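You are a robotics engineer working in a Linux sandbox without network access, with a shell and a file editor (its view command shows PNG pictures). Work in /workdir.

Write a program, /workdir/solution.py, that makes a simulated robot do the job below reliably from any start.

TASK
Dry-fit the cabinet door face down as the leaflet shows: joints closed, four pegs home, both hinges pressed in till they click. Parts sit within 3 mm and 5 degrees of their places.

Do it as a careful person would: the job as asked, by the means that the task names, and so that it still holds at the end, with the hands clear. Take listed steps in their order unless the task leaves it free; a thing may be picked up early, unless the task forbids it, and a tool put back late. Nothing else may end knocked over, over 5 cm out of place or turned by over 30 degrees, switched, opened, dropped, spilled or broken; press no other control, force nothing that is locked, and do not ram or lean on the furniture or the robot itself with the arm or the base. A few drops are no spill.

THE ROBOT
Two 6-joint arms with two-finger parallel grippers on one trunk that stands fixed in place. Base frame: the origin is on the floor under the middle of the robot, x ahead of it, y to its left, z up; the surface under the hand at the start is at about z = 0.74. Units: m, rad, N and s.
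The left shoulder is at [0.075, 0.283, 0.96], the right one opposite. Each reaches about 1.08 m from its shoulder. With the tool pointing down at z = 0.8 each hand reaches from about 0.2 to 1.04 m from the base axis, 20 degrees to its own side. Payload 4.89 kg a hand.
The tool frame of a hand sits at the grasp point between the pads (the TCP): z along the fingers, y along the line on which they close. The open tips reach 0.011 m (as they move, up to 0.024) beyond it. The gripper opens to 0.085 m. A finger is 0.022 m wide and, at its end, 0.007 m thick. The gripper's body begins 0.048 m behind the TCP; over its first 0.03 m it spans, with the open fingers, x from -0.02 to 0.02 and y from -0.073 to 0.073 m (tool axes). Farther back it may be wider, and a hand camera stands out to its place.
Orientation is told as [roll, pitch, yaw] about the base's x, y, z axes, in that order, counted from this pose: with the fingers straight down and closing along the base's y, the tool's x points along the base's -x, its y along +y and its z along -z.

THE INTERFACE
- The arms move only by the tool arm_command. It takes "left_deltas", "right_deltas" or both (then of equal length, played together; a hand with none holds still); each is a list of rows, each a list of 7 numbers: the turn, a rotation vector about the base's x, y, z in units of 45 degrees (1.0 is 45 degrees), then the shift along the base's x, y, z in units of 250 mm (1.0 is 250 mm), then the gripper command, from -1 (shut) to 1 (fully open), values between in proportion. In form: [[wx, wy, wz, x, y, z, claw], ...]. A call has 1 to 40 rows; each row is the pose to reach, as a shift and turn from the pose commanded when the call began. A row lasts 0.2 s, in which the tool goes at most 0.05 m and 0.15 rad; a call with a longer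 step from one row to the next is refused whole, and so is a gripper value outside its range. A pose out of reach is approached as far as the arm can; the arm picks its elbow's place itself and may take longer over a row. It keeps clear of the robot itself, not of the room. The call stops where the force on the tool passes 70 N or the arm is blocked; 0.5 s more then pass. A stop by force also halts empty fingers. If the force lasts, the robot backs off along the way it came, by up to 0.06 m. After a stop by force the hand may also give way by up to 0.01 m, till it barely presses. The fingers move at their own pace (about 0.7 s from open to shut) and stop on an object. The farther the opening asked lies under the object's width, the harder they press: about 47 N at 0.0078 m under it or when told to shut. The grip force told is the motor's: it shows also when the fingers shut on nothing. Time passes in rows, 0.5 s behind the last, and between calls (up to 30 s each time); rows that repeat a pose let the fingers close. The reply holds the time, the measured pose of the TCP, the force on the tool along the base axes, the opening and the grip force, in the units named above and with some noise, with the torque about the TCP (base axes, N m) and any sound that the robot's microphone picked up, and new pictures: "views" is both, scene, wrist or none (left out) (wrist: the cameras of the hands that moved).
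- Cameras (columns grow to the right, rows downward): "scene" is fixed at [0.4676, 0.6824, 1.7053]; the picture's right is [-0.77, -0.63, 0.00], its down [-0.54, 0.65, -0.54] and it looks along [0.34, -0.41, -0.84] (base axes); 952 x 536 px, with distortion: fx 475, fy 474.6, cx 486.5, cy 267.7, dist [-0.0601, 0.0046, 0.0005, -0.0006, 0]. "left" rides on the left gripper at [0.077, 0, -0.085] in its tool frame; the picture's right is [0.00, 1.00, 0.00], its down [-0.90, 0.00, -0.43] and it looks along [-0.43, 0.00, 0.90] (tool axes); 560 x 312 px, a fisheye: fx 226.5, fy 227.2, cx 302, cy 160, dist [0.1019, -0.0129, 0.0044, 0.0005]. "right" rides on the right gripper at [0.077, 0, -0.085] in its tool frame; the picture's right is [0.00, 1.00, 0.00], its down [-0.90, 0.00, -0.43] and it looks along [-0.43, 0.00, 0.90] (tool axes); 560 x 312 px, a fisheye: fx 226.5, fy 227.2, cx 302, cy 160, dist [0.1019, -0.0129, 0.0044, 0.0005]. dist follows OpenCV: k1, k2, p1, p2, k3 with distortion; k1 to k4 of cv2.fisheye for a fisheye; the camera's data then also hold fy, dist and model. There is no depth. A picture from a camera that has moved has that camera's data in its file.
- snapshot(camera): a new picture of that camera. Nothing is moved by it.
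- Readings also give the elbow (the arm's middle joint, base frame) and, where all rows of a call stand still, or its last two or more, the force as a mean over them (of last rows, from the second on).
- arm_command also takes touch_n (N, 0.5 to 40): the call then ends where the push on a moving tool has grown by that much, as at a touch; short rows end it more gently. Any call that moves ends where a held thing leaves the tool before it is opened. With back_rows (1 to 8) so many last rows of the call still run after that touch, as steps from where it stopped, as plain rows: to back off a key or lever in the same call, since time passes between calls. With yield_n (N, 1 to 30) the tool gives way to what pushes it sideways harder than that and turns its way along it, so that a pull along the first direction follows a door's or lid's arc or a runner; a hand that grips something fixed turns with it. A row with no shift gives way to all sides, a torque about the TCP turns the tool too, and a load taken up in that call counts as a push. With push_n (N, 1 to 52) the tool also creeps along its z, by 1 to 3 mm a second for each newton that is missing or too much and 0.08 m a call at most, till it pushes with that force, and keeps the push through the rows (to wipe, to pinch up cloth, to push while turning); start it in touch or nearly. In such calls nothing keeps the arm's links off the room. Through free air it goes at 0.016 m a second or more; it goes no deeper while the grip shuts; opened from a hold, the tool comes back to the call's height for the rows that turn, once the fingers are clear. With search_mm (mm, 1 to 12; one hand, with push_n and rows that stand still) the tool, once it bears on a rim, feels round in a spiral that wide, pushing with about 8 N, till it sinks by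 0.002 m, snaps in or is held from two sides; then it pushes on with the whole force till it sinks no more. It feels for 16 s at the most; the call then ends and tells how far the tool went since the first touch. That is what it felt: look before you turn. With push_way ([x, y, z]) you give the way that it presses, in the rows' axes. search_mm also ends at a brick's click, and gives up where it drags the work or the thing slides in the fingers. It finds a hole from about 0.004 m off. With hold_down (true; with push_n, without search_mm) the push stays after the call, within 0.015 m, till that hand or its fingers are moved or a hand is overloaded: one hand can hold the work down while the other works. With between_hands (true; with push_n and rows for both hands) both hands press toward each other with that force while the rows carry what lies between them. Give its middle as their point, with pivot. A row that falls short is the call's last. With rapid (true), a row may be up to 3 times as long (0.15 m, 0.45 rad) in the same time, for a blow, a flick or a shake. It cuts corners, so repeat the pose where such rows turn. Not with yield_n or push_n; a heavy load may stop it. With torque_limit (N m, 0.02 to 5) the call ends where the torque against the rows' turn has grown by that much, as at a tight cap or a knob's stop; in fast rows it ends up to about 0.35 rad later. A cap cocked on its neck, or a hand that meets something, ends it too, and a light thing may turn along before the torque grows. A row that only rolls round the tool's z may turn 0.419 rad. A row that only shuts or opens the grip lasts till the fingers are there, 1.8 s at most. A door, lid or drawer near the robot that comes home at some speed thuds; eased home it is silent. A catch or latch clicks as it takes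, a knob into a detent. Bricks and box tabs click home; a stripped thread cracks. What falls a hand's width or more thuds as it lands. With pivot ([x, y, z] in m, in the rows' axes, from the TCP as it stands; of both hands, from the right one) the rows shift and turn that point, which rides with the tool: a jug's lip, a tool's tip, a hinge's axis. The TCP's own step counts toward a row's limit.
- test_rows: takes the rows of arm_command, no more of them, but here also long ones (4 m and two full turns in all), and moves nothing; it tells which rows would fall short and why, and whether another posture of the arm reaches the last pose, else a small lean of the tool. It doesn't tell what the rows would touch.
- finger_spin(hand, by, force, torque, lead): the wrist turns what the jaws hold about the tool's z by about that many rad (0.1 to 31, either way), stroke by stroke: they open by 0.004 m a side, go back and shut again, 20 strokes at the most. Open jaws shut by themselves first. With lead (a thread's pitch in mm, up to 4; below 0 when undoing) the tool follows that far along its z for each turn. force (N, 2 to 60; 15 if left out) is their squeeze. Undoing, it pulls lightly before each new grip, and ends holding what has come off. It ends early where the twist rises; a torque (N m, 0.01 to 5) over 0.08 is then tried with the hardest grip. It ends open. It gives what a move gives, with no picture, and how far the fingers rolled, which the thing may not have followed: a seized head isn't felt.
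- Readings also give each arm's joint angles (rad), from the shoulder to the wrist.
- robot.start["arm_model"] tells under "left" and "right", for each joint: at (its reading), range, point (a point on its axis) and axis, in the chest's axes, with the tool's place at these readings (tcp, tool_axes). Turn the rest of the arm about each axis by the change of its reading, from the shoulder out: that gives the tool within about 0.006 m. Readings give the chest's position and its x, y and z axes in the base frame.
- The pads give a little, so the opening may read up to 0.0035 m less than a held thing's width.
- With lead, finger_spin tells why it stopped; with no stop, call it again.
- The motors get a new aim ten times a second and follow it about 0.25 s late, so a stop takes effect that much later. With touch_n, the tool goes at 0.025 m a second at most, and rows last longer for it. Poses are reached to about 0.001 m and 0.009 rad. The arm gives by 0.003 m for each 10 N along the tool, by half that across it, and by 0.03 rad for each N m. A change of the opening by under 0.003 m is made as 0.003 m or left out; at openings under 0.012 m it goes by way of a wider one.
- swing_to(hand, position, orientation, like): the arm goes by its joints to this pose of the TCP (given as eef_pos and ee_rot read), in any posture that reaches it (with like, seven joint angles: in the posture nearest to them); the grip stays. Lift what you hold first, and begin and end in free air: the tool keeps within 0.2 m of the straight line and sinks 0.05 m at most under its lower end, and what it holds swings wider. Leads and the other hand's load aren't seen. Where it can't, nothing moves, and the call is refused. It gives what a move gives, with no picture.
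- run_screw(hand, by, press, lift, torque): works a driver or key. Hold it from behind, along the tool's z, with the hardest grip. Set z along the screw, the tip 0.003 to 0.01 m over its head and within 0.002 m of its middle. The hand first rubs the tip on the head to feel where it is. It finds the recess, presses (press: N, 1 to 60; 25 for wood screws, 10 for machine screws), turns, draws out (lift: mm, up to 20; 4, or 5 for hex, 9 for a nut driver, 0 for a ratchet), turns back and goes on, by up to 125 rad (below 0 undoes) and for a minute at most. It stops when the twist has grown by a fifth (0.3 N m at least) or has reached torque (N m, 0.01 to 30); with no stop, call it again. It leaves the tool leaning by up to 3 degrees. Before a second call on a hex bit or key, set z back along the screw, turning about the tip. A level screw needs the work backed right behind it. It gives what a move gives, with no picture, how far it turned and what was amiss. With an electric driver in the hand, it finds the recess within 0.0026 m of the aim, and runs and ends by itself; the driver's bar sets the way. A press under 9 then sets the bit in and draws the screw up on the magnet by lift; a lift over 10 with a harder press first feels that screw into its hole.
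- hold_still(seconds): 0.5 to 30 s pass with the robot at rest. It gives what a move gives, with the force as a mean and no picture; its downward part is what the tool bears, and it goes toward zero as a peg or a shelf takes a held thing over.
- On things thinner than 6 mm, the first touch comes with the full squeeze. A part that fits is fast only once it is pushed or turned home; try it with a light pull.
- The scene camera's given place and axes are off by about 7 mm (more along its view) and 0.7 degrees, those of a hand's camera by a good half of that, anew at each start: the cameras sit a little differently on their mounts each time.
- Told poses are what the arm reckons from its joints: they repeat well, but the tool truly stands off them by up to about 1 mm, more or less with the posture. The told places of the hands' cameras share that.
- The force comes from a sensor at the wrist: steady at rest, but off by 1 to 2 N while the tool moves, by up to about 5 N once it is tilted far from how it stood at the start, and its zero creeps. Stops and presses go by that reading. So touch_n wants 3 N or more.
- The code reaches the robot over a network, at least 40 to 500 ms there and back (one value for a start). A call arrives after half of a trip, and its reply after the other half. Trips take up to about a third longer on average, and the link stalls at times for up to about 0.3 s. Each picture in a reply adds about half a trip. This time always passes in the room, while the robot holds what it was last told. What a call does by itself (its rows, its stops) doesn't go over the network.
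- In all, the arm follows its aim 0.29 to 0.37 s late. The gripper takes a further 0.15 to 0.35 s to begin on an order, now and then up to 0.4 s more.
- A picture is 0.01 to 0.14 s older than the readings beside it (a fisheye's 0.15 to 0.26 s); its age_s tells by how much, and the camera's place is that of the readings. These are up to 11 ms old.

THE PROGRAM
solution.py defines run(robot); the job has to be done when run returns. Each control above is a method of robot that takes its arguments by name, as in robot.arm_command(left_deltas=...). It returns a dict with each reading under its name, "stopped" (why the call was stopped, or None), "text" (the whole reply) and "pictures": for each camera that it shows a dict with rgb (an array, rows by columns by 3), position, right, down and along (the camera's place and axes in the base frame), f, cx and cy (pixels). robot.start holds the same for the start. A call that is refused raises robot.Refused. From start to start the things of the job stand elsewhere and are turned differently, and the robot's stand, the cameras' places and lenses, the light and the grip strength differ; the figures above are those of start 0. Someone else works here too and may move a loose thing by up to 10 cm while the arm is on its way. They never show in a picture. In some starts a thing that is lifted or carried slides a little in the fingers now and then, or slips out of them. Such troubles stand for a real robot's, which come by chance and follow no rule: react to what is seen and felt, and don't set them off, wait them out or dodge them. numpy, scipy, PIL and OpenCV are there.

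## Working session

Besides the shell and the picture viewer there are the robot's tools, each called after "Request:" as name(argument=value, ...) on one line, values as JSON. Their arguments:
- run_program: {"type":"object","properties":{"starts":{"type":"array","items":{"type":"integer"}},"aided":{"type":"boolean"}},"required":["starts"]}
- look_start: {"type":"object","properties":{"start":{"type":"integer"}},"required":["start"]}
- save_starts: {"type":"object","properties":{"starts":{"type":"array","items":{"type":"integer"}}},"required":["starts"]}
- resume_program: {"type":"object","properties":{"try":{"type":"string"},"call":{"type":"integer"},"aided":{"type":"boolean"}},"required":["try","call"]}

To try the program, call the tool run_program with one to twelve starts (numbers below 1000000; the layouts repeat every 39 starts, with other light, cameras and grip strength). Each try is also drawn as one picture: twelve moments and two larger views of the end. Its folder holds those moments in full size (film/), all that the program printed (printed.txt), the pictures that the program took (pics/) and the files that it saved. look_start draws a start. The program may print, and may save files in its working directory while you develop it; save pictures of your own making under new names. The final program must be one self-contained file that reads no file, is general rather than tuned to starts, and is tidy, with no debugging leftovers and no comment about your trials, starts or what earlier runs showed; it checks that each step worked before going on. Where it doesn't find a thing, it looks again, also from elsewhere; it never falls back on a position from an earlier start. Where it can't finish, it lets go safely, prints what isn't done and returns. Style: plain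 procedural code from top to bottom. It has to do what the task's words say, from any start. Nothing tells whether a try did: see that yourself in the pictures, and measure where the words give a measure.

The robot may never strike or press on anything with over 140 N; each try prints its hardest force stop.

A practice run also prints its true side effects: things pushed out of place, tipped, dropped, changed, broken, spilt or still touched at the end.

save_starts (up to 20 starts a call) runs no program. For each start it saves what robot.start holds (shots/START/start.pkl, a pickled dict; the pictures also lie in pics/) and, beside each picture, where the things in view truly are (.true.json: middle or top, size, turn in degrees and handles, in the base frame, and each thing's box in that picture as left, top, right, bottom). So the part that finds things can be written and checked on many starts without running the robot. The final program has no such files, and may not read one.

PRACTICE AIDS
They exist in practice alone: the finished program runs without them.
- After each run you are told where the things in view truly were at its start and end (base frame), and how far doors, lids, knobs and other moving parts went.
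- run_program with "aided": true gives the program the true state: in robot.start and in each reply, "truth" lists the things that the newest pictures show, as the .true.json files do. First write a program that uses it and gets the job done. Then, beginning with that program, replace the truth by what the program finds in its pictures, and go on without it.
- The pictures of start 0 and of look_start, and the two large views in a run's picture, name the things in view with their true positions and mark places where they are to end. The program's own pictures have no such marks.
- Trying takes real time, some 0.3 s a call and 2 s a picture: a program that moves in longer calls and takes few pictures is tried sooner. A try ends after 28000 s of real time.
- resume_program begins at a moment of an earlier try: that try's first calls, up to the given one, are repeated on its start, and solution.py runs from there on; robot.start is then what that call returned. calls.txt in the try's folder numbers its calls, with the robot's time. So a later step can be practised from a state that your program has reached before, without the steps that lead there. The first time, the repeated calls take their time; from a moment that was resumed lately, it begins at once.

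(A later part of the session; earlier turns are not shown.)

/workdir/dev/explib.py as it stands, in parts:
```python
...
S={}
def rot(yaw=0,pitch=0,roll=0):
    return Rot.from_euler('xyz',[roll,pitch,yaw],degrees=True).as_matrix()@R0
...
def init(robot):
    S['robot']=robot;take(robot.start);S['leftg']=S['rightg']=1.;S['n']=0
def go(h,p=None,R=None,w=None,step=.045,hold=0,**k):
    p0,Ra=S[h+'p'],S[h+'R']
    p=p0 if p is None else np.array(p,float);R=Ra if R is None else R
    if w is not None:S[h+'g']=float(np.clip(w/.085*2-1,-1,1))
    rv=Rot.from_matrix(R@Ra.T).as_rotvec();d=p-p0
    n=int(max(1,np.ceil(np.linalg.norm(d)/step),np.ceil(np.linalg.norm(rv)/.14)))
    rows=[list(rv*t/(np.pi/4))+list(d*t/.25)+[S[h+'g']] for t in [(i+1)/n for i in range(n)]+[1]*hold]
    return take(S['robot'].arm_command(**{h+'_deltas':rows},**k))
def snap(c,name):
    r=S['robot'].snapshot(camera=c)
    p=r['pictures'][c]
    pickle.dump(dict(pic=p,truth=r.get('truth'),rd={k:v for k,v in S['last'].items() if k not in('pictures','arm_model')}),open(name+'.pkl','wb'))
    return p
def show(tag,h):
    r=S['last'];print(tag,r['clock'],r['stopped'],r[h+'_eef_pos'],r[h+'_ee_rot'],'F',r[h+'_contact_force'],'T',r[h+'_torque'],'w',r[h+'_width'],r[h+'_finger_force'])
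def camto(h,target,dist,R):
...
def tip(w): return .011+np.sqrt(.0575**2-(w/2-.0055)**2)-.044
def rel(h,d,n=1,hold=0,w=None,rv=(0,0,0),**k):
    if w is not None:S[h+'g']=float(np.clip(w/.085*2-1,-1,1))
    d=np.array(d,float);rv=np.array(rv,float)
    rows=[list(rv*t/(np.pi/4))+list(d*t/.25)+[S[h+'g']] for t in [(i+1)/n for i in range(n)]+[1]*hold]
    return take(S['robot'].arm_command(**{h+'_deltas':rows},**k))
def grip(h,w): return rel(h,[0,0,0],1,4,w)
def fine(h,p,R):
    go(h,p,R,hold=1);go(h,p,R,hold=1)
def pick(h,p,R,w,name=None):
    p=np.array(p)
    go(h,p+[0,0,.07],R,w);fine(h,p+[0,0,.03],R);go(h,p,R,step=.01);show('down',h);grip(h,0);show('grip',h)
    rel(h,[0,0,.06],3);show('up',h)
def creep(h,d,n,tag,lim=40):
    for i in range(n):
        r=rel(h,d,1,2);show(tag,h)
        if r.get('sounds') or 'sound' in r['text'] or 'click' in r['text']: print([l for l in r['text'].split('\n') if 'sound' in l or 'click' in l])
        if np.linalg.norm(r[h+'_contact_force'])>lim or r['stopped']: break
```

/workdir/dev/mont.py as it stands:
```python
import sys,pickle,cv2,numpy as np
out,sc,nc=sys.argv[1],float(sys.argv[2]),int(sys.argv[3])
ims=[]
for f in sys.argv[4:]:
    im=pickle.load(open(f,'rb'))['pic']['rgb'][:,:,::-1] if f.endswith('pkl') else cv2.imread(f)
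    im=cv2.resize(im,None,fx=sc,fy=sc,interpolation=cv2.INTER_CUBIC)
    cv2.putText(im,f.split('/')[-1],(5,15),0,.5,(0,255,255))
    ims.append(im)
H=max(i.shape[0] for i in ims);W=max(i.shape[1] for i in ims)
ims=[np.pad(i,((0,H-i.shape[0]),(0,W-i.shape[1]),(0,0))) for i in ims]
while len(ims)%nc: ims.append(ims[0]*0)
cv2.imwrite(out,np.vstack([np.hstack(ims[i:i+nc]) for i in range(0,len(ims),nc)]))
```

```bash
cd /workdir; head -125 runs/004_start2/printed.txt | cut -c1-190
```

```text
touch 8.3 stopped in row 9 (left hand): the force on the tool changed by as much as was asked; the commanded pose now lies on the row's line, as far along as the tool got [0.6598, 0.2003, 0.
clock: 8.3
left_eef_pos: [0.6598, 0.2003, 0.7728]
left_ee_rot: [0.0, -0.002, 0.0]
left_contact_force: [0.6, 0.6, 0.7]
left_torque: [-0.12, 0.08, 0.0]
left_width: 0.0
left_finger_force: 38.8
left_joint angles: [0.14, 0.644, 0.0, 1.742, 2.388, 1.571, 0.14]
left_elbow: [0.3119, 0.377, 1.2999]
right_eef_pos: [0.5501, -0.4492, 1.1001]
right_ee_rot: [0.0, 0.0, 0.0]
right_contact_force: [0.0, 0.5, 0.0]
right_torque: [-0.09, 0.0, 0.02]
right_width: 0.0853
right_finger_force: 0.1
right_joint angles: [-0.337, -0.04, 0.0, 1.719, 1.679, 1.571, -0.335]
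right_elbow: [0.0458, -0.4081, 1.3851]
left joints allow a turn about the tool's z of: [3.142, -2.793]
chest position: [0.0, -0.0, 0.9599]
chest axes: [[1.0, 0.0, 0.0], [0.0, 1.0, 0.0], [0.0, 0.0, 1.0]]
stopped in row 9 (left hand): the force on the tool changed by as much as was asked; the commanded pose now lies on the row's line, as far along as the tool got
dict_keys(['stopped', 'text', 'clock', 'left_eef_pos', 'left_ee_rot', 'left_contact_force', 'left_torque', 'left_width', 'left_finger_force', 'left_joint angles', 'left_elbow', 'right_eef_po
after 9.7 None [0.6598, 0.2003, 0.7728] [0.0, -0.002, 0.0] F [0.2, 0.3, 0.3] T [-0.07, 0.03, 0.0] w 0.0 39.8
down 16.1 None [0.7638, 0.2707, 0.7766] [-0.004, -0.003, 0.398] F [0.0, 0.2, 0.4] T [-0.05, -0.02, 0.02] w 0.0455 0.1
grip 18.5 None [0.764, 0.2709, 0.7767] [-0.004, -0.003, 0.398] F [-0.4, 0.1, 0.7] T [-0.02, 0.02, 0.02] w 0.0179 48.2
up 19.9 None [0.7642, 0.2708, 0.8363] [-0.004, -0.003, 0.398] F [0.0, 1.5, -1.5] T [-0.22, -0.02, -0.02] w 0.0179 48.9
down 39.6 None [0.7658, 0.0022, 0.7827] [-0.017, 0.002, -2.094] F [-3.3, 2.1, 19.4] T [0.36, 0.79, 0.09] w 0.0715 8.5
grip 42.4 None [0.7671, 0.0002, 0.7801] [-0.005, 0.0, -2.093] F [2.0, -2.6, 12.3] T [0.2, 0.33, 0.0] w 0.0 38.1
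up 43.7 None [0.7659, 0.0019, 0.8331] [0.0, 0.0, -2.094] F [0.1, -0.1, 0.1] T [0.0, 0.01, -0.01] w 0.0 37.7
pre 49.8 None [0.7622, 0.2547, 0.7733] [0.002, 0.002, 0.005] F [0.9, 0.4, -1.0] T [-0.07, 0.12, 0.01] w 0.0 37.9
railL 51.4 None [0.7644, 0.2548, 0.7731] [0.002, 0.002, 0.005] F [0.7, -0.2, -0.3] T [0.0, 0.08, 0.02] w 0.0 38.0
railL 52.8 None [0.766, 0.2548, 0.7734] [0.002, 0.002, 0.005] F [0.0, -0.1, 0.0] T [0.0, 0.02, 0.0] w 0.0 37.7
railL 54.1 None [0.7685, 0.2547, 0.7733] [0.002, 0.002, 0.005] F [-0.2, -0.7, -0.6] T [0.09, -0.03, -0.01] w 0.0 38.3
railL 55.5 None [0.7706, 0.2545, 0.7736] [0.002, 0.0, 0.005] F [-0.8, 0.5, -0.7] T [-0.1, -0.12, 0.01] w 0.0 37.9
railL 56.8 None [0.7725, 0.2545, 0.7734] [0.002, 0.002, 0.005] F [-0.9, -0.3, -0.1] T [0.01, -0.13, 0.0] w 0.0 37.9
railL 58.2 None [0.7742, 0.2544, 0.7735] [0.002, 0.002, 0.005] F [-0.5, -0.3, -0.4] T [-0.01, -0.07, -0.01] w 0.0 37.8
railL 59.6 None [0.7766, 0.2545, 0.7737] [0.002, 0.002, 0.005] F [0.4, -0.3, 0.0] T [0.01, 0.05, 0.01] w 0.0 38.2
railL 60.9 None [0.7777, 0.255, 0.7735] [0.002, 0.002, 0.005] F [-0.1, 0.0, 0.0] T [-0.03, -0.03, 0.0] w 0.0 38.2
railL 62.3 None [0.7799, 0.2552, 0.7737] [0.002, 0.002, 0.005] F [-0.4, 0.5, -0.4] T [-0.11, -0.06, 0.0] w 0.0 37.6
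railL 63.6 None [0.7822, 0.2544, 0.7735] [0.002, 0.002, 0.005] F [-0.6, -0.1, -0.3] T [-0.03, -0.09, 0.0] w 0.0 37.8
railL 65.0 None [0.7847, 0.2544, 0.7736] [0.002, 0.002, 0.005] F [-0.5, -0.3, -0.8] T [0.01, -0.07, 0.0] w 0.0 38.5
railL 66.3 None [0.7857, 0.2549, 0.7737] [0.002, 0.002, 0.005] F [-0.6, 0.7, -0.5] T [-0.13, -0.09, -0.01] w 0.0 38.0
railL 67.7 None [0.7879, 0.2552, 0.7736] [0.002, 0.002, 0.005] F [-0.3, 0.1, -1.0] T [-0.05, -0.05, 0.0] w 0.0 38.2
railL 69.1 None [0.7898, 0.2544, 0.7737] [0.002, 0.002, 0.005] F [0.4, 0.2, -0.6] T [-0.06, 0.05, -0.01] w 0.0 38.0
railL 70.4 None [0.792, 0.2545, 0.7738] [0.002, 0.002, 0.005] F [0.0, -0.1, -0.6] T [-0.01, 0.0, 0.0] w 0.0 38.1
railL 71.8 None [0.7942, 0.2549, 0.7731] [0.002, 0.002, 0.005] F [-0.3, -0.2, -0.2] T [0.0, -0.03, -0.01] w 0.0 37.9
railL 73.2 None [0.7965, 0.2549, 0.7731] [0.002, 0.002, 0.005] F [0.1, -0.3, 0.1] T [0.01, 0.02, -0.01] w 0.0 38.0
railL 74.5 None [0.7981, 0.2541, 0.7733] [0.002, 0.002, 0.005] F [-1.1, 0.1, -0.3] T [-0.04, -0.15, 0.0] w 0.0 38.4
railL 75.9 None [0.8004, 0.2548, 0.7733] [0.002, 0.002, 0.005] F [-0.9, 0.7, -0.2] T [-0.13, -0.12, 0.0] w 0.0 37.6
railL 77.3 None [0.8023, 0.2548, 0.7735] [0.002, 0.0, 0.005] F [0.0, 0.6, 0.4] T [-0.13, 0.0, 0.0] w 0.0 37.8
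railL 78.7 None [0.8042, 0.2548, 0.7734] [0.002, 0.002, 0.005] F [-0.1, 0.4, -0.5] T [-0.09, -0.02, 0.0] w 0.0 38.6
railL 80.0 None [0.8066, 0.2548, 0.7733] [0.002, 0.002, 0.005] F [0.0, 0.4, 0.3] T [-0.09, -0.01, 0.01] w 0.0 37.8
hold 81.7 None [0.8066, 0.2548, 0.7734] [0.002, 0.002, 0.005] F [0.0, 0.3, 0.4] T [-0.07, -0.01, 0.01] w 0.0 38.5
down 94.4 None [0.7346, -0.1698, 0.7731] [0.0, 0.0, 0.0] F [0.1, 0.2, 0.2] T [-0.04, 0.02, 0.03] w 0.0705 0.0
grip 96.8 None [0.7345, -0.1698, 0.7732] [-0.002, 0.0, 0.0] F [-0.2, 0.5, 1.6] T [-0.11, 0.12, 0.02] w 0.0499 48.7
up 98.1 None [0.7346, -0.1697, 0.8329] [0.0, 0.0, 0.0] F [-0.2, 0.7, -1.3] T [-0.09, -0.02, 0.0] w 0.0499 48.2
pre 102.0 None [0.7624, 0.0044, 0.7734] [0.002, -0.005, -0.004] F [1.7, -0.8, 4.8] T [-0.11, -0.16, -0.06] w 0.0499 48.1
railR 103.5 None [0.7636, 0.0045, 0.773] [-0.002, -0.005, -0.002] F [-2.0, -0.2, 6.8] T [0.04, 0.06, 0.03] w 0.0499 47.7
railR 104.8 None [0.7661, 0.0046, 0.7731] [-0.004, -0.005, -0.002] F [-0.8, -0.9, 5.6] T [0.05, 0.36, 0.1] w 0.0499 48.1
railR 106.2 None [0.7682, 0.0048, 0.7731] [-0.003, -0.007, -0.002] F [0.7, 0.9, 2.1] T [0.03, -0.15, 0.03] w 0.0499 48.4
railR 107.5 None [0.77, 0.0044, 0.7727] [-0.003, -0.005, -0.002] F [-1.4, -0.7, 5.2] T [0.04, 0.12, 0.07] w 0.0499 48.6
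railR 108.9 None [0.7724, 0.0047, 0.7728] [-0.003, -0.005, -0.002] F [-1.7, 0.2, 4.2] T [0.07, -0.36, 0.04] w 0.0499 48.0
railR 110.3 None [0.774, 0.0042, 0.7726] [-0.003, -0.005, -0.002] F [-1.4, -0.7, 7.0] T [0.12, 0.42, 0.05] w 0.0499 48.7
railR 111.6 None [0.7757, 0.0045, 0.7726] [-0.001, -0.005, -0.002] F [-1.6, 1.2, 5.4] T [-0.17, -0.01, 0.0] w 0.0499 48.0
railR 113.0 None [0.7778, 0.0044, 0.7726] [-0.003, -0.004, 0.0] F [-1.7, -1.6, 6.3] T [0.06, 0.11, 0.07] w 0.0499 48.2
railR 114.5 None [0.7806, 0.0044, 0.7725] [-0.003, -0.005, -0.002] F [0.1, 0.5, 2.7] T [-0.16, 0.26, 0.01] w 0.0499 48.0
railR 115.8 None [0.7822, 0.0039, 0.7725] [-0.003, -0.005, 0.0] F [-1.7, 0.0, 5.9] T [0.19, 0.36, 0.1] w 0.0499 47.7
railR 117.2 None [0.7838, 0.0042, 0.7725] [-0.003, -0.007, -0.002] F [-1.7, 0.2, 3.5] T [-0.04, -0.29, 0.0] w 0.0499 47.9
railR 118.6 None [0.7859, 0.0044, 0.7722] [-0.003, -0.005, -0.002] F [-1.9, -0.7, 3.8] T [0.07, -0.33, 0.02] w 0.0499 47.8
railR 119.9 None [0.7879, 0.0037, 0.7724] [-0.002, -0.005, 0.0] F [-0.6, 1.1, 4.1] T [-0.25, 0.13, -0.01] w 0.0499 48.2
railR 121.3 None [0.7898, 0.0041, 0.7722] [-0.002, -0.007, 0.0] F [-0.3, 1.1, 1.6] T [0.02, -0.27, 0.09] w 0.0499 47.8
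railR 122.7 None [0.7922, 0.0041, 0.7723] [-0.002, -0.005, -0.002] F [0.5, 0.9, 2.5] T [-0.07, 0.26, -0.05] w 0.0499 48.1
railR 124.1 None [0.7939, 0.0042, 0.7721] [-0.004, -0.005, -0.002] F [-0.9, 0.1, 2.5] T [0.01, -0.21, 0.03] w 0.0499 48.5
railR 125.4 None [0.7962, 0.0043, 0.772] [-0.002, -0.005, 0.0] F [0.2, 0.2, 2.3] T [0.09, -0.02, 0.01] w 0.0499 48.4
railR 126.8 None [0.7979, 0.0043, 0.7718] [-0.002, -0.005, 0.0] F [0.5, 0.7, 1.3] T [0.02, -0.23, 0.03] w 0.0499 48.4
railR 128.2 None [0.7992, 0.0044, 0.7721] [-0.002, -0.005, -0.002] F [-3.6, 0.6, 3.1] T [-0.14, 0.33, -0.05] w 0.0499 47.7
railR 129.5 None [0.7994, 0.0043, 0.772] [-0.004, 0.002, 0.0] F [-8.7, -0.1, 4.8] T [-0.39, 0.19, 0.11] w 0.0499 48.0
railR 130.9 None [0.8004, 0.0046, 0.7718] [-0.003, 0.007, 0.0] F [-11.6, -1.8, 6.5] T [0.16, 0.41, 0.08] w 0.0499 48.7
railR 132.2 None [0.8034, 0.0046, 0.7717] [-0.005, 0.005, 0.003] F [-10.1, -1.5, 6.3] T [0.11, 0.41, 0.12] w 0.0499 48.2
down 148.5 None [0.7352, 0.3451, 0.7719] [-0.002, 0.003, 0.0] F [-0.5, 0.1, 0.9] T [-0.03, -0.07, 0.01] w 0.0705 0.2
grip 150.8 None [0.7351, 0.345, 0.7719] [-0.002, 0.003, 0.0] F [-0.5, 0.5, 0.9] T [-0.07, -0.13, 0.03] w 0.0499 47.5
up 152.2 None [0.7353, 0.3449, 0.8317] [-0.004, 0.003, 0.0] F [0.9, -0.4, -1.0] T [0.03, 0.12, -0.01] w 0.0499 48.2
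pre 157.7 None [0.6849, 0.1299, 0.7785] [0.001, -0.005, -1.567] F [-0.5, 0.4, 0.2] T [-0.08, -0.07, 0.01] w 0.0499 47.9
plank 159.2 None [0.6882, 0.1306, 0.7785] [0.001, -0.005, -1.567] F [0.0, 0.4, -0.8] T [-0.08, 0.01, 0.0] w 0.0499 47.9
plank 160.5 None [0.6906, 0.1306, 0.7786] [0.001, -0.005, -1.567] F [0.2, 0.3, -0.4] T [-0.06, 0.02, 0.02] w 0.0499 47.9
plank 161.9 None [0.694, 0.1303, 0.7783] [0.001, -0.005, -1.567] F [-1.3, -0.3, -0.9] T [0.01, -0.18, 0.0] w 0.0499 47.4
plank 163.3 None [0.6968, 0.13, 0.7791] [0.001, -0.005, -1.567] F [-0.4, 0.5, -0.3] T [-0.12, -0.01, -0.03] w 0.0499 47.8
plank 164.7 None [0.7, 0.1303, 0.7789] [0.001, -0.005, -1.567] F [-0.4, 0.5, -0.4] T [-0.11, -0.02, -0.02] w 0.0499 47.5
plank 166.1 None [0.7029, 0.1301, 0.7785] [0.0, -0.003, -1.569] F [-2.3, 0.1, -2.0] T [0.03, -0.21, -0.08] w 0.0499 47.1
plank 167.4 None [0.7062, 0.1308, 0.7787] [0.0, -0.003, -1.569] F [-0.9, -0.7, -0.8] T [0.08, -0.04, -0.06] w 0.0499 48.0
plank 168.8 None [0.7094, 0.1304, 0.7786] [0.002, -0.003, -1.567] F [-0.4, -0.4, -2.0] T [0.1, -0.04, 0.0] w 0.0499 47.8
slid 173.6 stopped in row 21 (left hand): the force on the tool changed by as much as was asked; the commanded pose now lies on the row's line, as far along as the tool got [0.8002, 0.1307, 
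open 175.7 None [0.7998, 0.1307, 0.7797] [0.007, -0.007, -1.567] F [-1.0, -0.2, 3.0] T [-0.02, -0.11, -0.02] w 0.058 0.0
behind 183.3 None [0.794, 0.1299, 0.7886] [0.007, -0.005, -1.573] F [-4.0, 1.2, 13.5] T [-0.05, 0.08, -0.04] w 0.0 39.3
push 184.7 None [0.7967, 0.1295, 0.7887] [0.005, -0.007, -1.574] F [-5.2, 1.6, 14.8] T [-0.22, 0.17, -0.05] w 0.0 38.6
down 193.8 None [0.7347, 0.4297, 0.7726] [0.004, -0.003, -0.006] F [0.2, 0.3, 1.0] T [-0.07, 0.04, 0.0] w 0.0707 0.1
grip 196.2 None [0.7347, 0.4296, 0.7727] [0.005, -0.003, -0.004] F [0.1, 0.5, 1.1] T [-0.09, 0.0, -0.01] w 0.0499 47.9
up 197.6 None [0.7348, 0.4297, 0.8322] [0.005, -0.003, -0.004] F [0.0, -0.1, -1.1] T [0.0, -0.01, 0.0] w 0.0499 47.7
pre 203.2 None [0.6855, 0.1299, 0.7785] [0.002, -0.002, -1.571] F [-0.3, 1.5, -0.2] T [-0.23, -0.03, 0.02] w 0.0499 48.3
plank 204.6 None [0.6884, 0.1297, 0.7789] [0.002, -0.002, -1.571] F [0.3, -0.2, -0.7] T [0.01, 0.04, -0.01] w 0.0499 48.1
plank 206.0 None [0.6913, 0.1296, 0.7789] [0.002, -0.002, -1.571] F [-0.3, 0.4, -1.1] T [-0.08, -0.05, 0.0] w 0.0499 48.1
plank 207.3 None [0.6939, 0.1298, 0.7786] [0.002, -0.002, -1.571] F [-1.3, 1.1, -1.0] T [-0.18, -0.18, 0.0] w 0.0499 48.4
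plank 208.7 None [0.6972, 0.1295, 0.7783] [0.002, -0.002, -1.571] F [-0.1, 0.5, -0.1] T [-0.09, 0.0, -0.01] w 0.0499 48.4
plank 210.1 None [0.7003, 0.1299, 0.7791] [0.002, -0.002, -1.571] F [0.1, 0.0, -0.7] T [-0.05, 0.0, 0.01] w 0.0499 47.8
plank 211.4 None [0.7034, 0.1297, 0.7789] [0.002, -0.003, -1.571] F [-1.0, -0.3, 0.2] T [-0.02, -0.13, -0.01] w 0.0499 47.9
plank 212.8 None [0.7063, 0.13, 0.7789] [0.002, -0.003, -1.571] F [0.0, 0.2, 0.0] T [-0.08, -0.03, 0.0] w 0.0499 47.9
plank 214.1 None [0.7096, 0.1296, 0.779] [0.002, -0.003, -1.571] F [0.0, -0.3, -0.3] T [-0.03, -0.04, 0.01] w 0.0499 47.8
slid 219.7 stopped in row 24 (left hand): the force on the tool changed by as much as was asked; the commanded pose now lies on the row's line, as far along as the tool got [0.7733, 0.13, 0.
open 222.0 None [0.773, 0.1299, 0.7789] [0.002, -0.002, -1.571] F [0.3, -0.1, -0.3] T [0.01, 0.04, 0.0] w 0.058 0.0
behind 229.7 None [0.7441, 0.1294, 0.7884] [0.002, 0.006, -1.571] F [-2.3, -0.2, 13.1] T [-0.08, -0.04, 0.02] w 0.0 35.0
push 231.0 None [0.7461, 0.1293, 0.7886] [-0.002, 0.003, -1.572] F [-6.3, 0.5, 14.3] T [-0.11, 0.04, -0.05] w 0.0 35.2
down 240.4 None [0.7351, 0.5155, 0.7717] [-0.003, 0.003, 0.001] F [0.0, -0.2, 0.4] T [0.01, -0.01, 0.0] w 0.0699 0.0
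grip 242.9 None [0.7352, 0.5154, 0.7715] [-0.005, 0.0, 0.002] F [0.2, -0.4, 1.3] T [0.07, 0.0, 0.0] w 0.0499 48.1
up 244.3 None [0.7347, 0.5153, 0.8316] [-0.005, 0.0, 0.002] F [-0.8, 0.0, -0.8] T [-0.04, -0.11, -0.01] w 0.0499 48.5
pre 249.9 None [0.685, 0.1305, 0.7791] [0.002, -0.002, -1.569] F [-0.5, 0.2, -0.2] T [-0.03, -0.08, 0.0] w 0.0499 48.6
plank 251.3 None [0.6882, 0.1303, 0.779] [0.002, -0.002, -1.569] F [-0.6, 0.9, -0.5] T [-0.16, -0.09, 0.02] w 0.0499 48.5
plank 252.7 None [0.6914, 0.1298, 0.7788] [0.002, -0.002, -1.569] F [0.0, 0.2, -0.7] T [-0.05, -0.02, -0.02] w 0.0499 48.3
plank 254.0 None [0.6936, 0.13, 0.7788] [0.002, -0.002, -1.569] F [0.0, 0.1, -0.6] T [-0.04, -0.02, -0.01] w 0.0499 47.8
plank 255.4 None [0.697, 0.1299, 0.7786] [0.002, -0.002, -1.569] F [-0.4, -0.5, -0.2] T [0.06, -0.06, -0.01] w 0.0499 48.0
plank 256.8 None [0.7002, 0.13, 0.7789] [0.002, -0.002, -1.569] F [-0.4, -0.8, -1.6] T [0.1, -0.05, -0.01] w 0.0499 48.1
plank 258.1 None [0.7033, 0.1298, 0.7788] [0.002, -0.002, -1.569] F [-0.4, -0.4, -0.5] T [0.03, -0.08, 0.01] w 0.0499 48.5
plank 259.5 None [0.7058, 0.13, 0.7793] [-0.005, 0.003, -1.579] F [-3.6, 1.2, -0.1] T [-0.07, -0.02, -0.32] w 0.0499 48.4
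plank 260.9 None [0.7069, 0.1302, 0.7792] [-0.009, 0.002, -1.592] F [-6.4, 2.6, -0.2] T [-0.19, 0.11, -0.66] w 0.0499 48.5
slid 266.7 None [0.7342, 0.1295, 0.7789] [-0.009, 0.005, -1.595] F [-7.2, -0.3, -1.5] T [-0.06, 0.08, -0.78] w 0.0499 48.2
```

View /workdir/runs/004_start2/film.png

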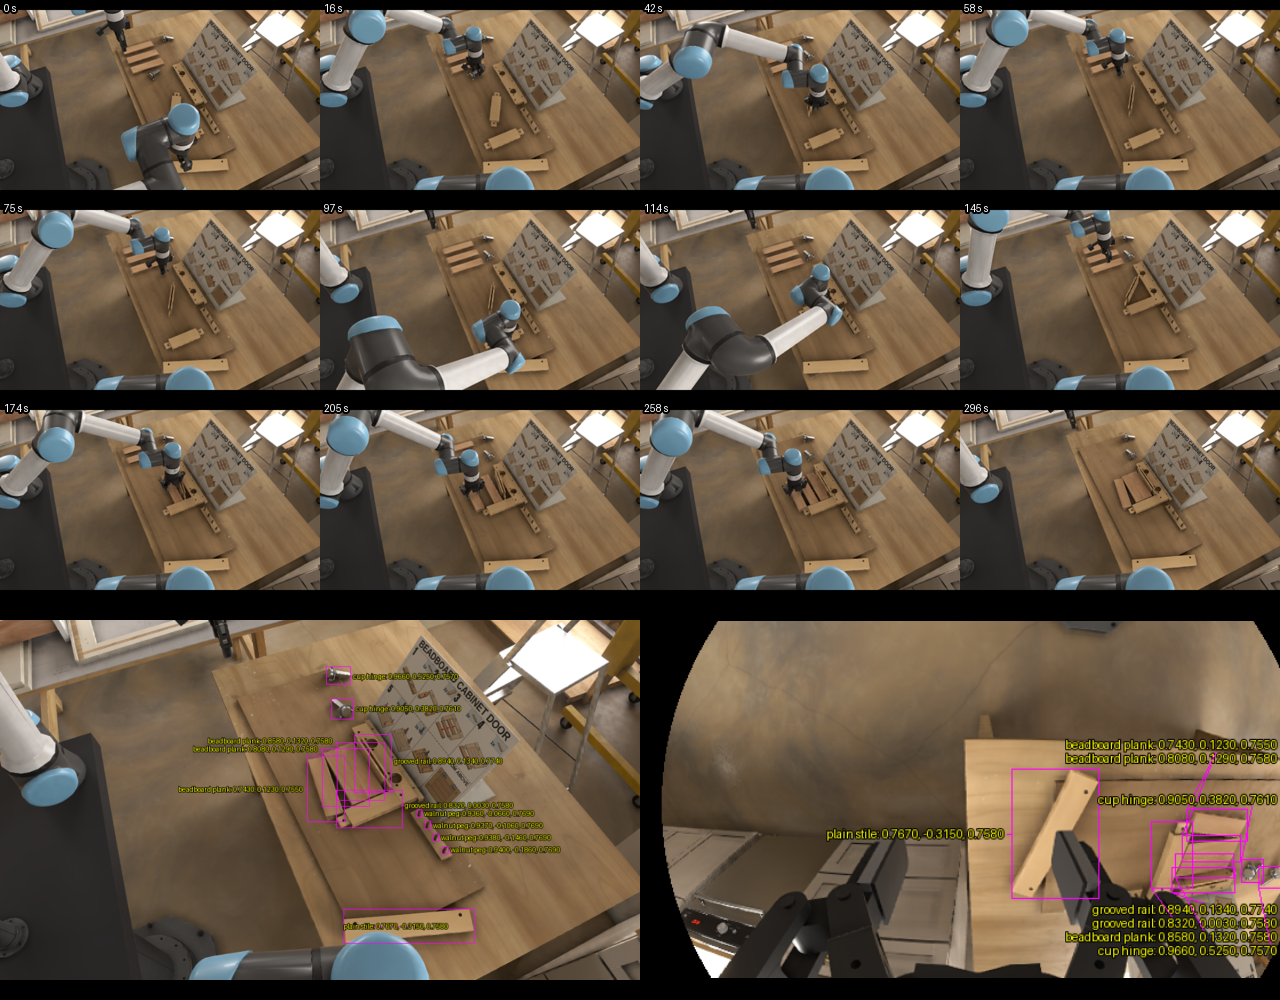

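```bash
cd /workdir; ls runs/004_start2/film; python3 - <<'E'
import cv2,glob,numpy as np
f=sorted(glob.glob('/workdir/runs/004_start2/film/*'))
ims=[cv2.imread(x) for x in f[:4]]
print([i.shape for i in ims])
H,W=ims[0].shape[:2]
ims=[cv2.resize(i[int(H*.25):int(H*.85),int(W*.38):int(W*.72)],(640,640),interpolation=cv2.INTER_CUBIC) for i in ims[1:]]
cv2.imwrite('/tmp/a.png',np.hstack(ims))
E
python3 dev/mont.py /tmp/b.png 1.5 2 runs/004_start2/hinge_held.pkl runs/004_start2/railL_pre.pkl runs/004_start2/railR_pre.pkl runs/004_start2/plank0_pre.pkl
```

```text
00_0s.png
01_16s.png
02_42s.png
03_58s.png
04_75s.png
05_97s.png
06_114s.png
07_145s.png
08_174s.png
09_205s.png
10_258s.png
11_296s.png
[(400, 640, 3), (400, 640, 3), (400, 640, 3), (400, 640, 3)]
```

View /tmp/a.png

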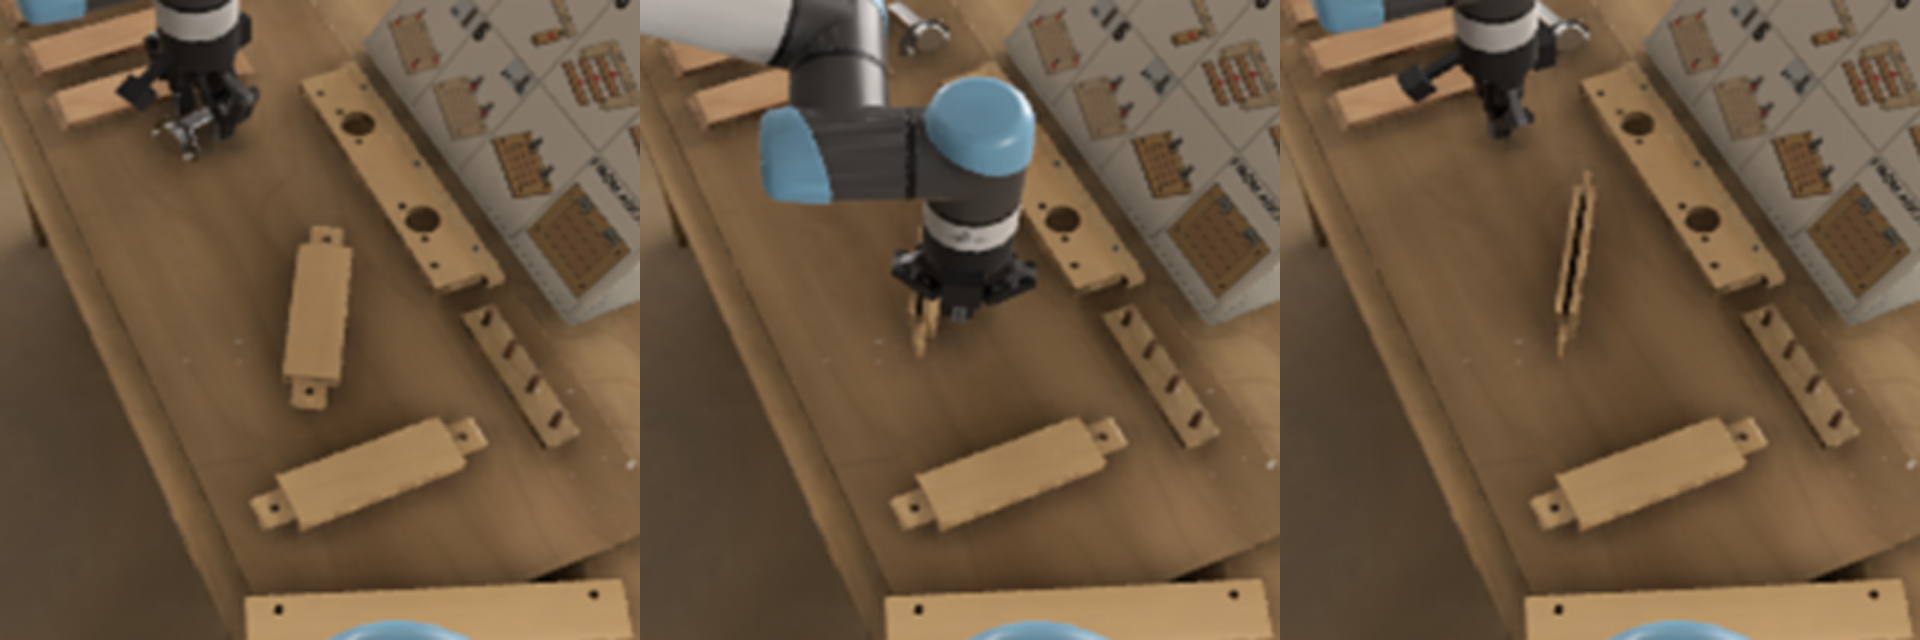

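View /tmp/b.png

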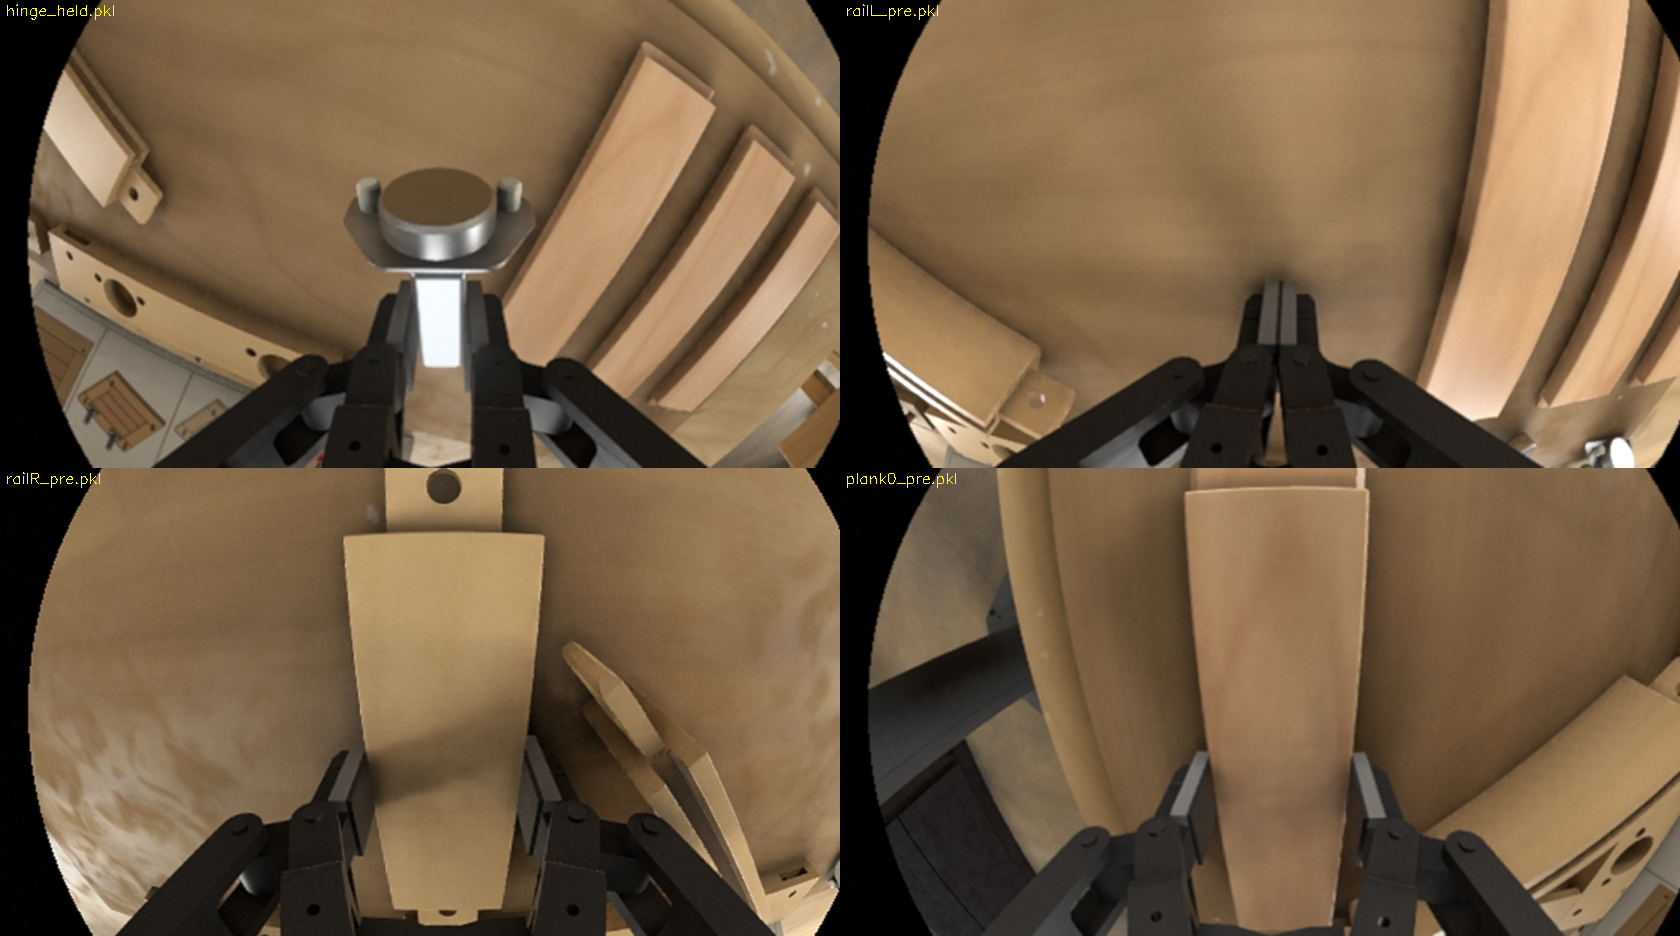

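```bash
cd /workdir; sed -i "s/r\['stopped'\],r\[h+'_eef_pos'\]/(r['stopped'] or '')[:22],r[h+'_eef_pos']/" dev/explib.py; cat dev/explib.py > solution.py; cat >> solution.py <<'E'
def zt(R): return R[:,2]
def run(robot):
    init(robot)
    y0=.13;L='left';Rr='right';zb=.749
    go(Rr,[.55,-.45,1.1])
    # stage 1
    g=np.array([.764,.2707,zb+.003+tip(.018)])
    pick(L,g,rot(23),.045)
    Q=np.array([.76,.2])
    go(L,[*Q,.84],rot(-90));fine(L,[*Q,.80],rot(-90));go(L,[*Q,g[2]+.0003],step=.005);grip(L,.045);rel(L,[0,0,.08],3,hold=2);snap(L,'laid')
    # stage 2: arm point gripped (hinge frame y=.005,z=.011) is at height .763
    A=np.array([*Q,.763])
    R=rot(-90,52)
    low=np.array([*Q,zb+.002])+np.array([0,.004,0])
    p=low-R@np.array([-.011,0,tip(.018)])
    print('tcp',p,'corner',p+R@np.array([-.011,0,tip(.018)]),p+R@np.array([.011,0,tip(.018)]))
    go(L,p+[0,0,.08],R);snap(L,'over');fine(L,p+[0,0,.03],R);go(L,p,R,step=.005,touch_n=5);show('down',L);grip(L,0);show('grip',L)
    snap(L,'held2');snap('scene','scene2')
    Rh=Rot.from_euler('xyz',[104,0,0],degrees=True).as_matrix()
    c0=A-Rh@np.array([0,.005,.011])
    inh=S['leftR'].T@(c0-S['leftp']);Rin=S['leftR'].T@Rh
    rel(L,[0,0,.1],3)
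    R2=Rin.T
    c1=np.array([*Q,zb+.039]);p2=c1-R2@inh;print('stand',p2)
    go(L,p2+[0,0,.06],R2);fine(L,p2+[0,0,.01],R2);snap(L,'held3');rel(L,[0,0,-.015],10,touch_n=4);show('stood',L);snap('scene','scene3')
    grip(L,.05);snap(L,'free3');go(L,S['leftp']-zt(R2)*.06+[0,0,.03],hold=2);snap(L,'free4')
    go(L,[*Q,.93],rot(0));go(L,[*Q,.88],rot(0),.085,hold=2);snap(L,'up0')
    go(L,[*Q,.88],rot(90),hold=2);snap(L,'up1')
    go(L,[*Q,.87],rot(90,-25),hold=2);snap(L,'up2')
    R3=rot(90,-25);top=np.array([Q[0],Q[1]+.0045,zb+.078])
    p3=top-[0,0,.022]-zt(R3)*.006
    fine(L,p3+[0,0,.05],R3);grip(L,.045);go(L,p3,R3,step=.005,touch_n=5);show('down',L);grip(L,0);show('grip',L);snap(L,'held5')
    inh=S['leftR'].T@(np.array([Q[0],Q[1]+.001,zb])-S['leftp'])
    rel(L,[0,0,.06],3)
    R4=rot(0,-25);p4=np.array([.9025,y0+.07,.768])-R4@inh
    go(L,p4+[0,0,.04],R4);fine(L,p4+[0,0,.006],R4);snap(L,'held6');show('pre',L)
    creep(L,[0,0,-.0015],24,'hinge',45)
    snap(L,'in6');print(S['last']['text'])
    grip(L,.05);rel(L,[-.02,0,.07],3,hold=2);snap(L,'in7')
    go(L,[.6,.45,1.05],rot(0))
    # peg
    R=rot(0,-20);top=np.array([.9,-.11,.789]);p=top-[0,0,.016]-zt(R)*.018
    go(Rr,p+[0,0,.08],R,.03);fine(Rr,p+[0,0,.04],R);snap(Rr,'peg_over');go(Rr,p,R,step=.005,touch_n=5);show('down',Rr);grip(Rr,0);show('grip',Rr)
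    inh=S['rightR'].T@(top-[0,0,.04]-S['rightp'])
    creep(Rr,[0,0,.002],9,'pull',45)
    rel(Rr,[0,0,.05],3)
    p=np.array([.887,y0-.125,.768])-R@inh
    go(Rr,p+[0,0,.04],R);fine(Rr,p+[0,0,.004],R);snap(Rr,'peg_pre')
    creep(Rr,[0,0,-.0015],22,'peg',35)
    snap(Rr,'peg_in');grip(Rr,.03);rel(Rr,[-.01,0,.06],3,hold=2);snap(Rr,'peg_done')
    # is the stile loose
    grip(Rr,0);go(Rr,[.895,y0-.161,.82],R);R=rot(0,-10);fine(Rr,[.892,y0-.161,.782],R);show('beside',Rr)
    creep(Rr,[0,.002,0],6,'side',7)
    rel(Rr,[0,-.004,0]);rel(Rr,[0,0,.08],3);go(Rr,[.82,0.05,.85],rot(0),.085,hold=2);snap(Rr,'end')
E
```

```text
(no output)
```

Request:
run_program(starts=[2])

```text
start 2: the program ran to its end; ended at 197 s after 140 calls; force stops 0; side effects: none; picture: runs/005_start2/film.png
truly, at the start (base frame, m): plain stile middle [0.724, -0.313, 0.758], turned 160.0 degrees; grooved rail middle [0.766, 0.001, 0.758], turned 150.0 degrees; grooved rail middle [0.735, -0.17, 0.758], turned 90.0 degrees; beadboard plank middle [0.735, 0.345, 0.755], turned 0.0 degrees; beadboard plank middle [0.735, 0.43, 0.755], turned 0.0 degrees; beadboard plank middle [0.735, 0.515, 0.755], turned 0.0 degrees; walnut peg middle [0.9, -0.07, 0.769], turned -90.0 degrees; walnut peg middle [0.9, -0.11, 0.769], turned -90.0 degrees; walnut peg middle [0.9, -0.15, 0.769], turned -90.0 degrees; walnut peg middle [0.9, -0.19, 0.769], turned -90.0 degrees; cup hinge middle [0.753, 0.266, 0.761], turned 113.0 degrees; cup hinge middle [0.953, 0.52, 0.757], turned 78.0 degrees; door parts board middle [0.775, 0.13, 0.751], turned -90.0 degrees; hinge stile middle [0.9, 0.13, 0.758], turned -90.0 degrees
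truly, at the end (base frame, m): plain stile middle [0.724, -0.313, 0.758], turned 160.0 degrees; grooved rail middle [0.766, 0.001, 0.758], turned 150.0 degrees; grooved rail middle [0.735, -0.17, 0.758], turned 90.0 degrees; beadboard plank middle [0.735, 0.345, 0.755], turned 0.0 degrees; beadboard plank middle [0.735, 0.43, 0.755], turned 0.0 degrees; beadboard plank middle [0.735, 0.515, 0.755], turned 0.0 degrees; walnut peg middle [0.9, -0.07, 0.769], turned -90.0 degrees; walnut peg middle [0.886, 0.019, 0.772], turned -90.0 degrees; walnut peg middle [0.9, -0.15, 0.769], turned -90.0 degrees; walnut peg middle [0.9, -0.19, 0.769], turned -90.0 degrees; cup hinge middle [0.903, 0.213, 0.797], turned -90.0 degrees; cup hinge middle [0.953, 0.52, 0.757], turned 78.0 degrees; door parts board middle [0.775, 0.13, 0.751], turned -90.0 degrees; hinge stile middle [0.9, 0.144, 0.758], turned -90.0 degrees; cabinet door leaflet middle [1.068, 0.115, 0.873], turned -89.0 degrees
011] [0.003, -0.348, -0.002] F [-0.7, 0.5, 1.0] T [-0.06, -0.07, 0.01] w 0.0081 48.5
peg 156.1  [0.8801, 0.0048, 0.8001] [0.003, -0.348, -0.002] F [-0.5, 0.1, 0.7] T [0.01, -0.05, 0.03] w 0.0081 49.1
peg 157.4  [0.8802, 0.0048, 0.7979] [0.003, -0.348, -0.002] F [-0.7, 0.4, 0.9] T [-0.03, -0.05, 0.0] w 0.0081 49.0
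peg 158.8  [0.8801, 0.0048, 0.7971] [0.003, -0.348, -0.002] F [-0.6, 0.4, 0.9] T [-0.01, -0.05, 0.01] w 0.0081 49.3
peg 160.2  [0.8805, 0.0051, 0.7952] [0.002, -0.348, -0.002] F [-0.9, 0.1, 1.3] T [-0.07, -0.1, -0.01] w 0.0081 49.0
peg 161.5  [0.8804, 0.0053, 0.7944] [0.003, -0.348, -0.002] F [-0.2, 0.7, 1.6] T [-0.04, -0.01, -0.01] w 0.0081 48.9
peg 162.9  [0.8804, 0.0053, 0.7943] [0.002, -0.348, -0.002] F [-0.7, 0.3, 4.7] T [-0.06, 0.0, 0.0] w 0.0081 48.5
peg 164.2  [0.8804, 0.0053, 0.7943] [0.002, -0.348, -0.002] F [-1.1, -0.1, 6.3] T [-0.05, 0.01, 0.01] w 0.0081 48.9
peg 165.6  [0.8804, 0.0053, 0.7943] [0.002, -0.349, -0.002] F [-1.7, -0.5, 9.3] T [-0.06, 0.05, 0.0] w 0.0081 48.5
peg 166.9  [0.8804, 0.0053, 0.7943] [0.004, -0.349, -0.002] F [-2.5, -0.8, 10.5] T [-0.05, 0.0, 0.01] w 0.0081 48.9
peg 168.3  [0.8804, 0.0053, 0.7942] [0.004, -0.349, -0.002] F [-3.2, -1.3, 14.0] T [-0.07, 0.09, 0.0] w 0.0081 48.4
peg 169.7  [0.8804, 0.0053, 0.7942] [0.003, -0.351, -0.002] F [-2.7, -1.2, 15.5] T [-0.08, 0.14, 0.02] w 0.0081 48.8
peg 171.1  [0.8804, 0.0053, 0.7942] [0.003, -0.351, -0.002] F [-3.3, -1.3, 17.9] T [-0.12, 0.15, -0.01] w 0.0081 48.8
peg 172.4  [0.8804, 0.0054, 0.7942] [0.003, -0.351, -0.002] F [-5.3, -2.1, 20.6] T [-0.11, 0.14, 0.01] w 0.0081 49.3
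peg 173.8  [0.8804, 0.0054, 0.7942] [0.003, -0.353, -0.002] F [-5.5, -2.4, 23.4] T [-0.13, 0.18, 0.0] w 0.0081 48.7
beside 184.8  [0.892, -0.0308, 0.7814] [-0.002, -0.171, 0.0] F [-0.7, -0.5, 0.7] T [-0.01, -0.03, 0.05] w 0.0 35.2
side 186.2  [0.8927, -0.0289, 0.7815] [-0.002, -0.171, 0.0] F [-0.8, -0.7, 0.9] T [-0.02, -0.08, 0.03] w 0.0 35.5
side 187.5  [0.8927, -0.027, 0.7817] [-0.002, -0.171, 0.0] F [-0.4, -0.6, 0.5] T [0.02, -0.06, 0.03] w 0.0 35.6
side 188.9  [0.8923, -0.0248, 0.7818] [-0.002, -0.171, 0.0] F [-0.5, -0.9, 0.6] T [-0.01, -0.07, 0.02] w 0.0 35.8
side 190.2  [0.8924, -0.0226, 0.7818] [-0.002, -0.171, 0.0] F [-0.6, -0.5, 0.5] T [0.0, -0.03, 0.01] w 0.0 35.3
side 191.6  [0.892, -0.0203, 0.7819] [-0.002, -0.171, 0.0] F [-0.3, -0.8, 0.3] T [0.01, -0.06, 0.03] w 0.0 35.5
side 192.9  [0.8919, -0.0188, 0.7819] [-0.002, -0.171, 0.0] F [-0.4, -0.8, 0.3] T [0.03, -0.06, 0.03] w 0.0 34.9
```

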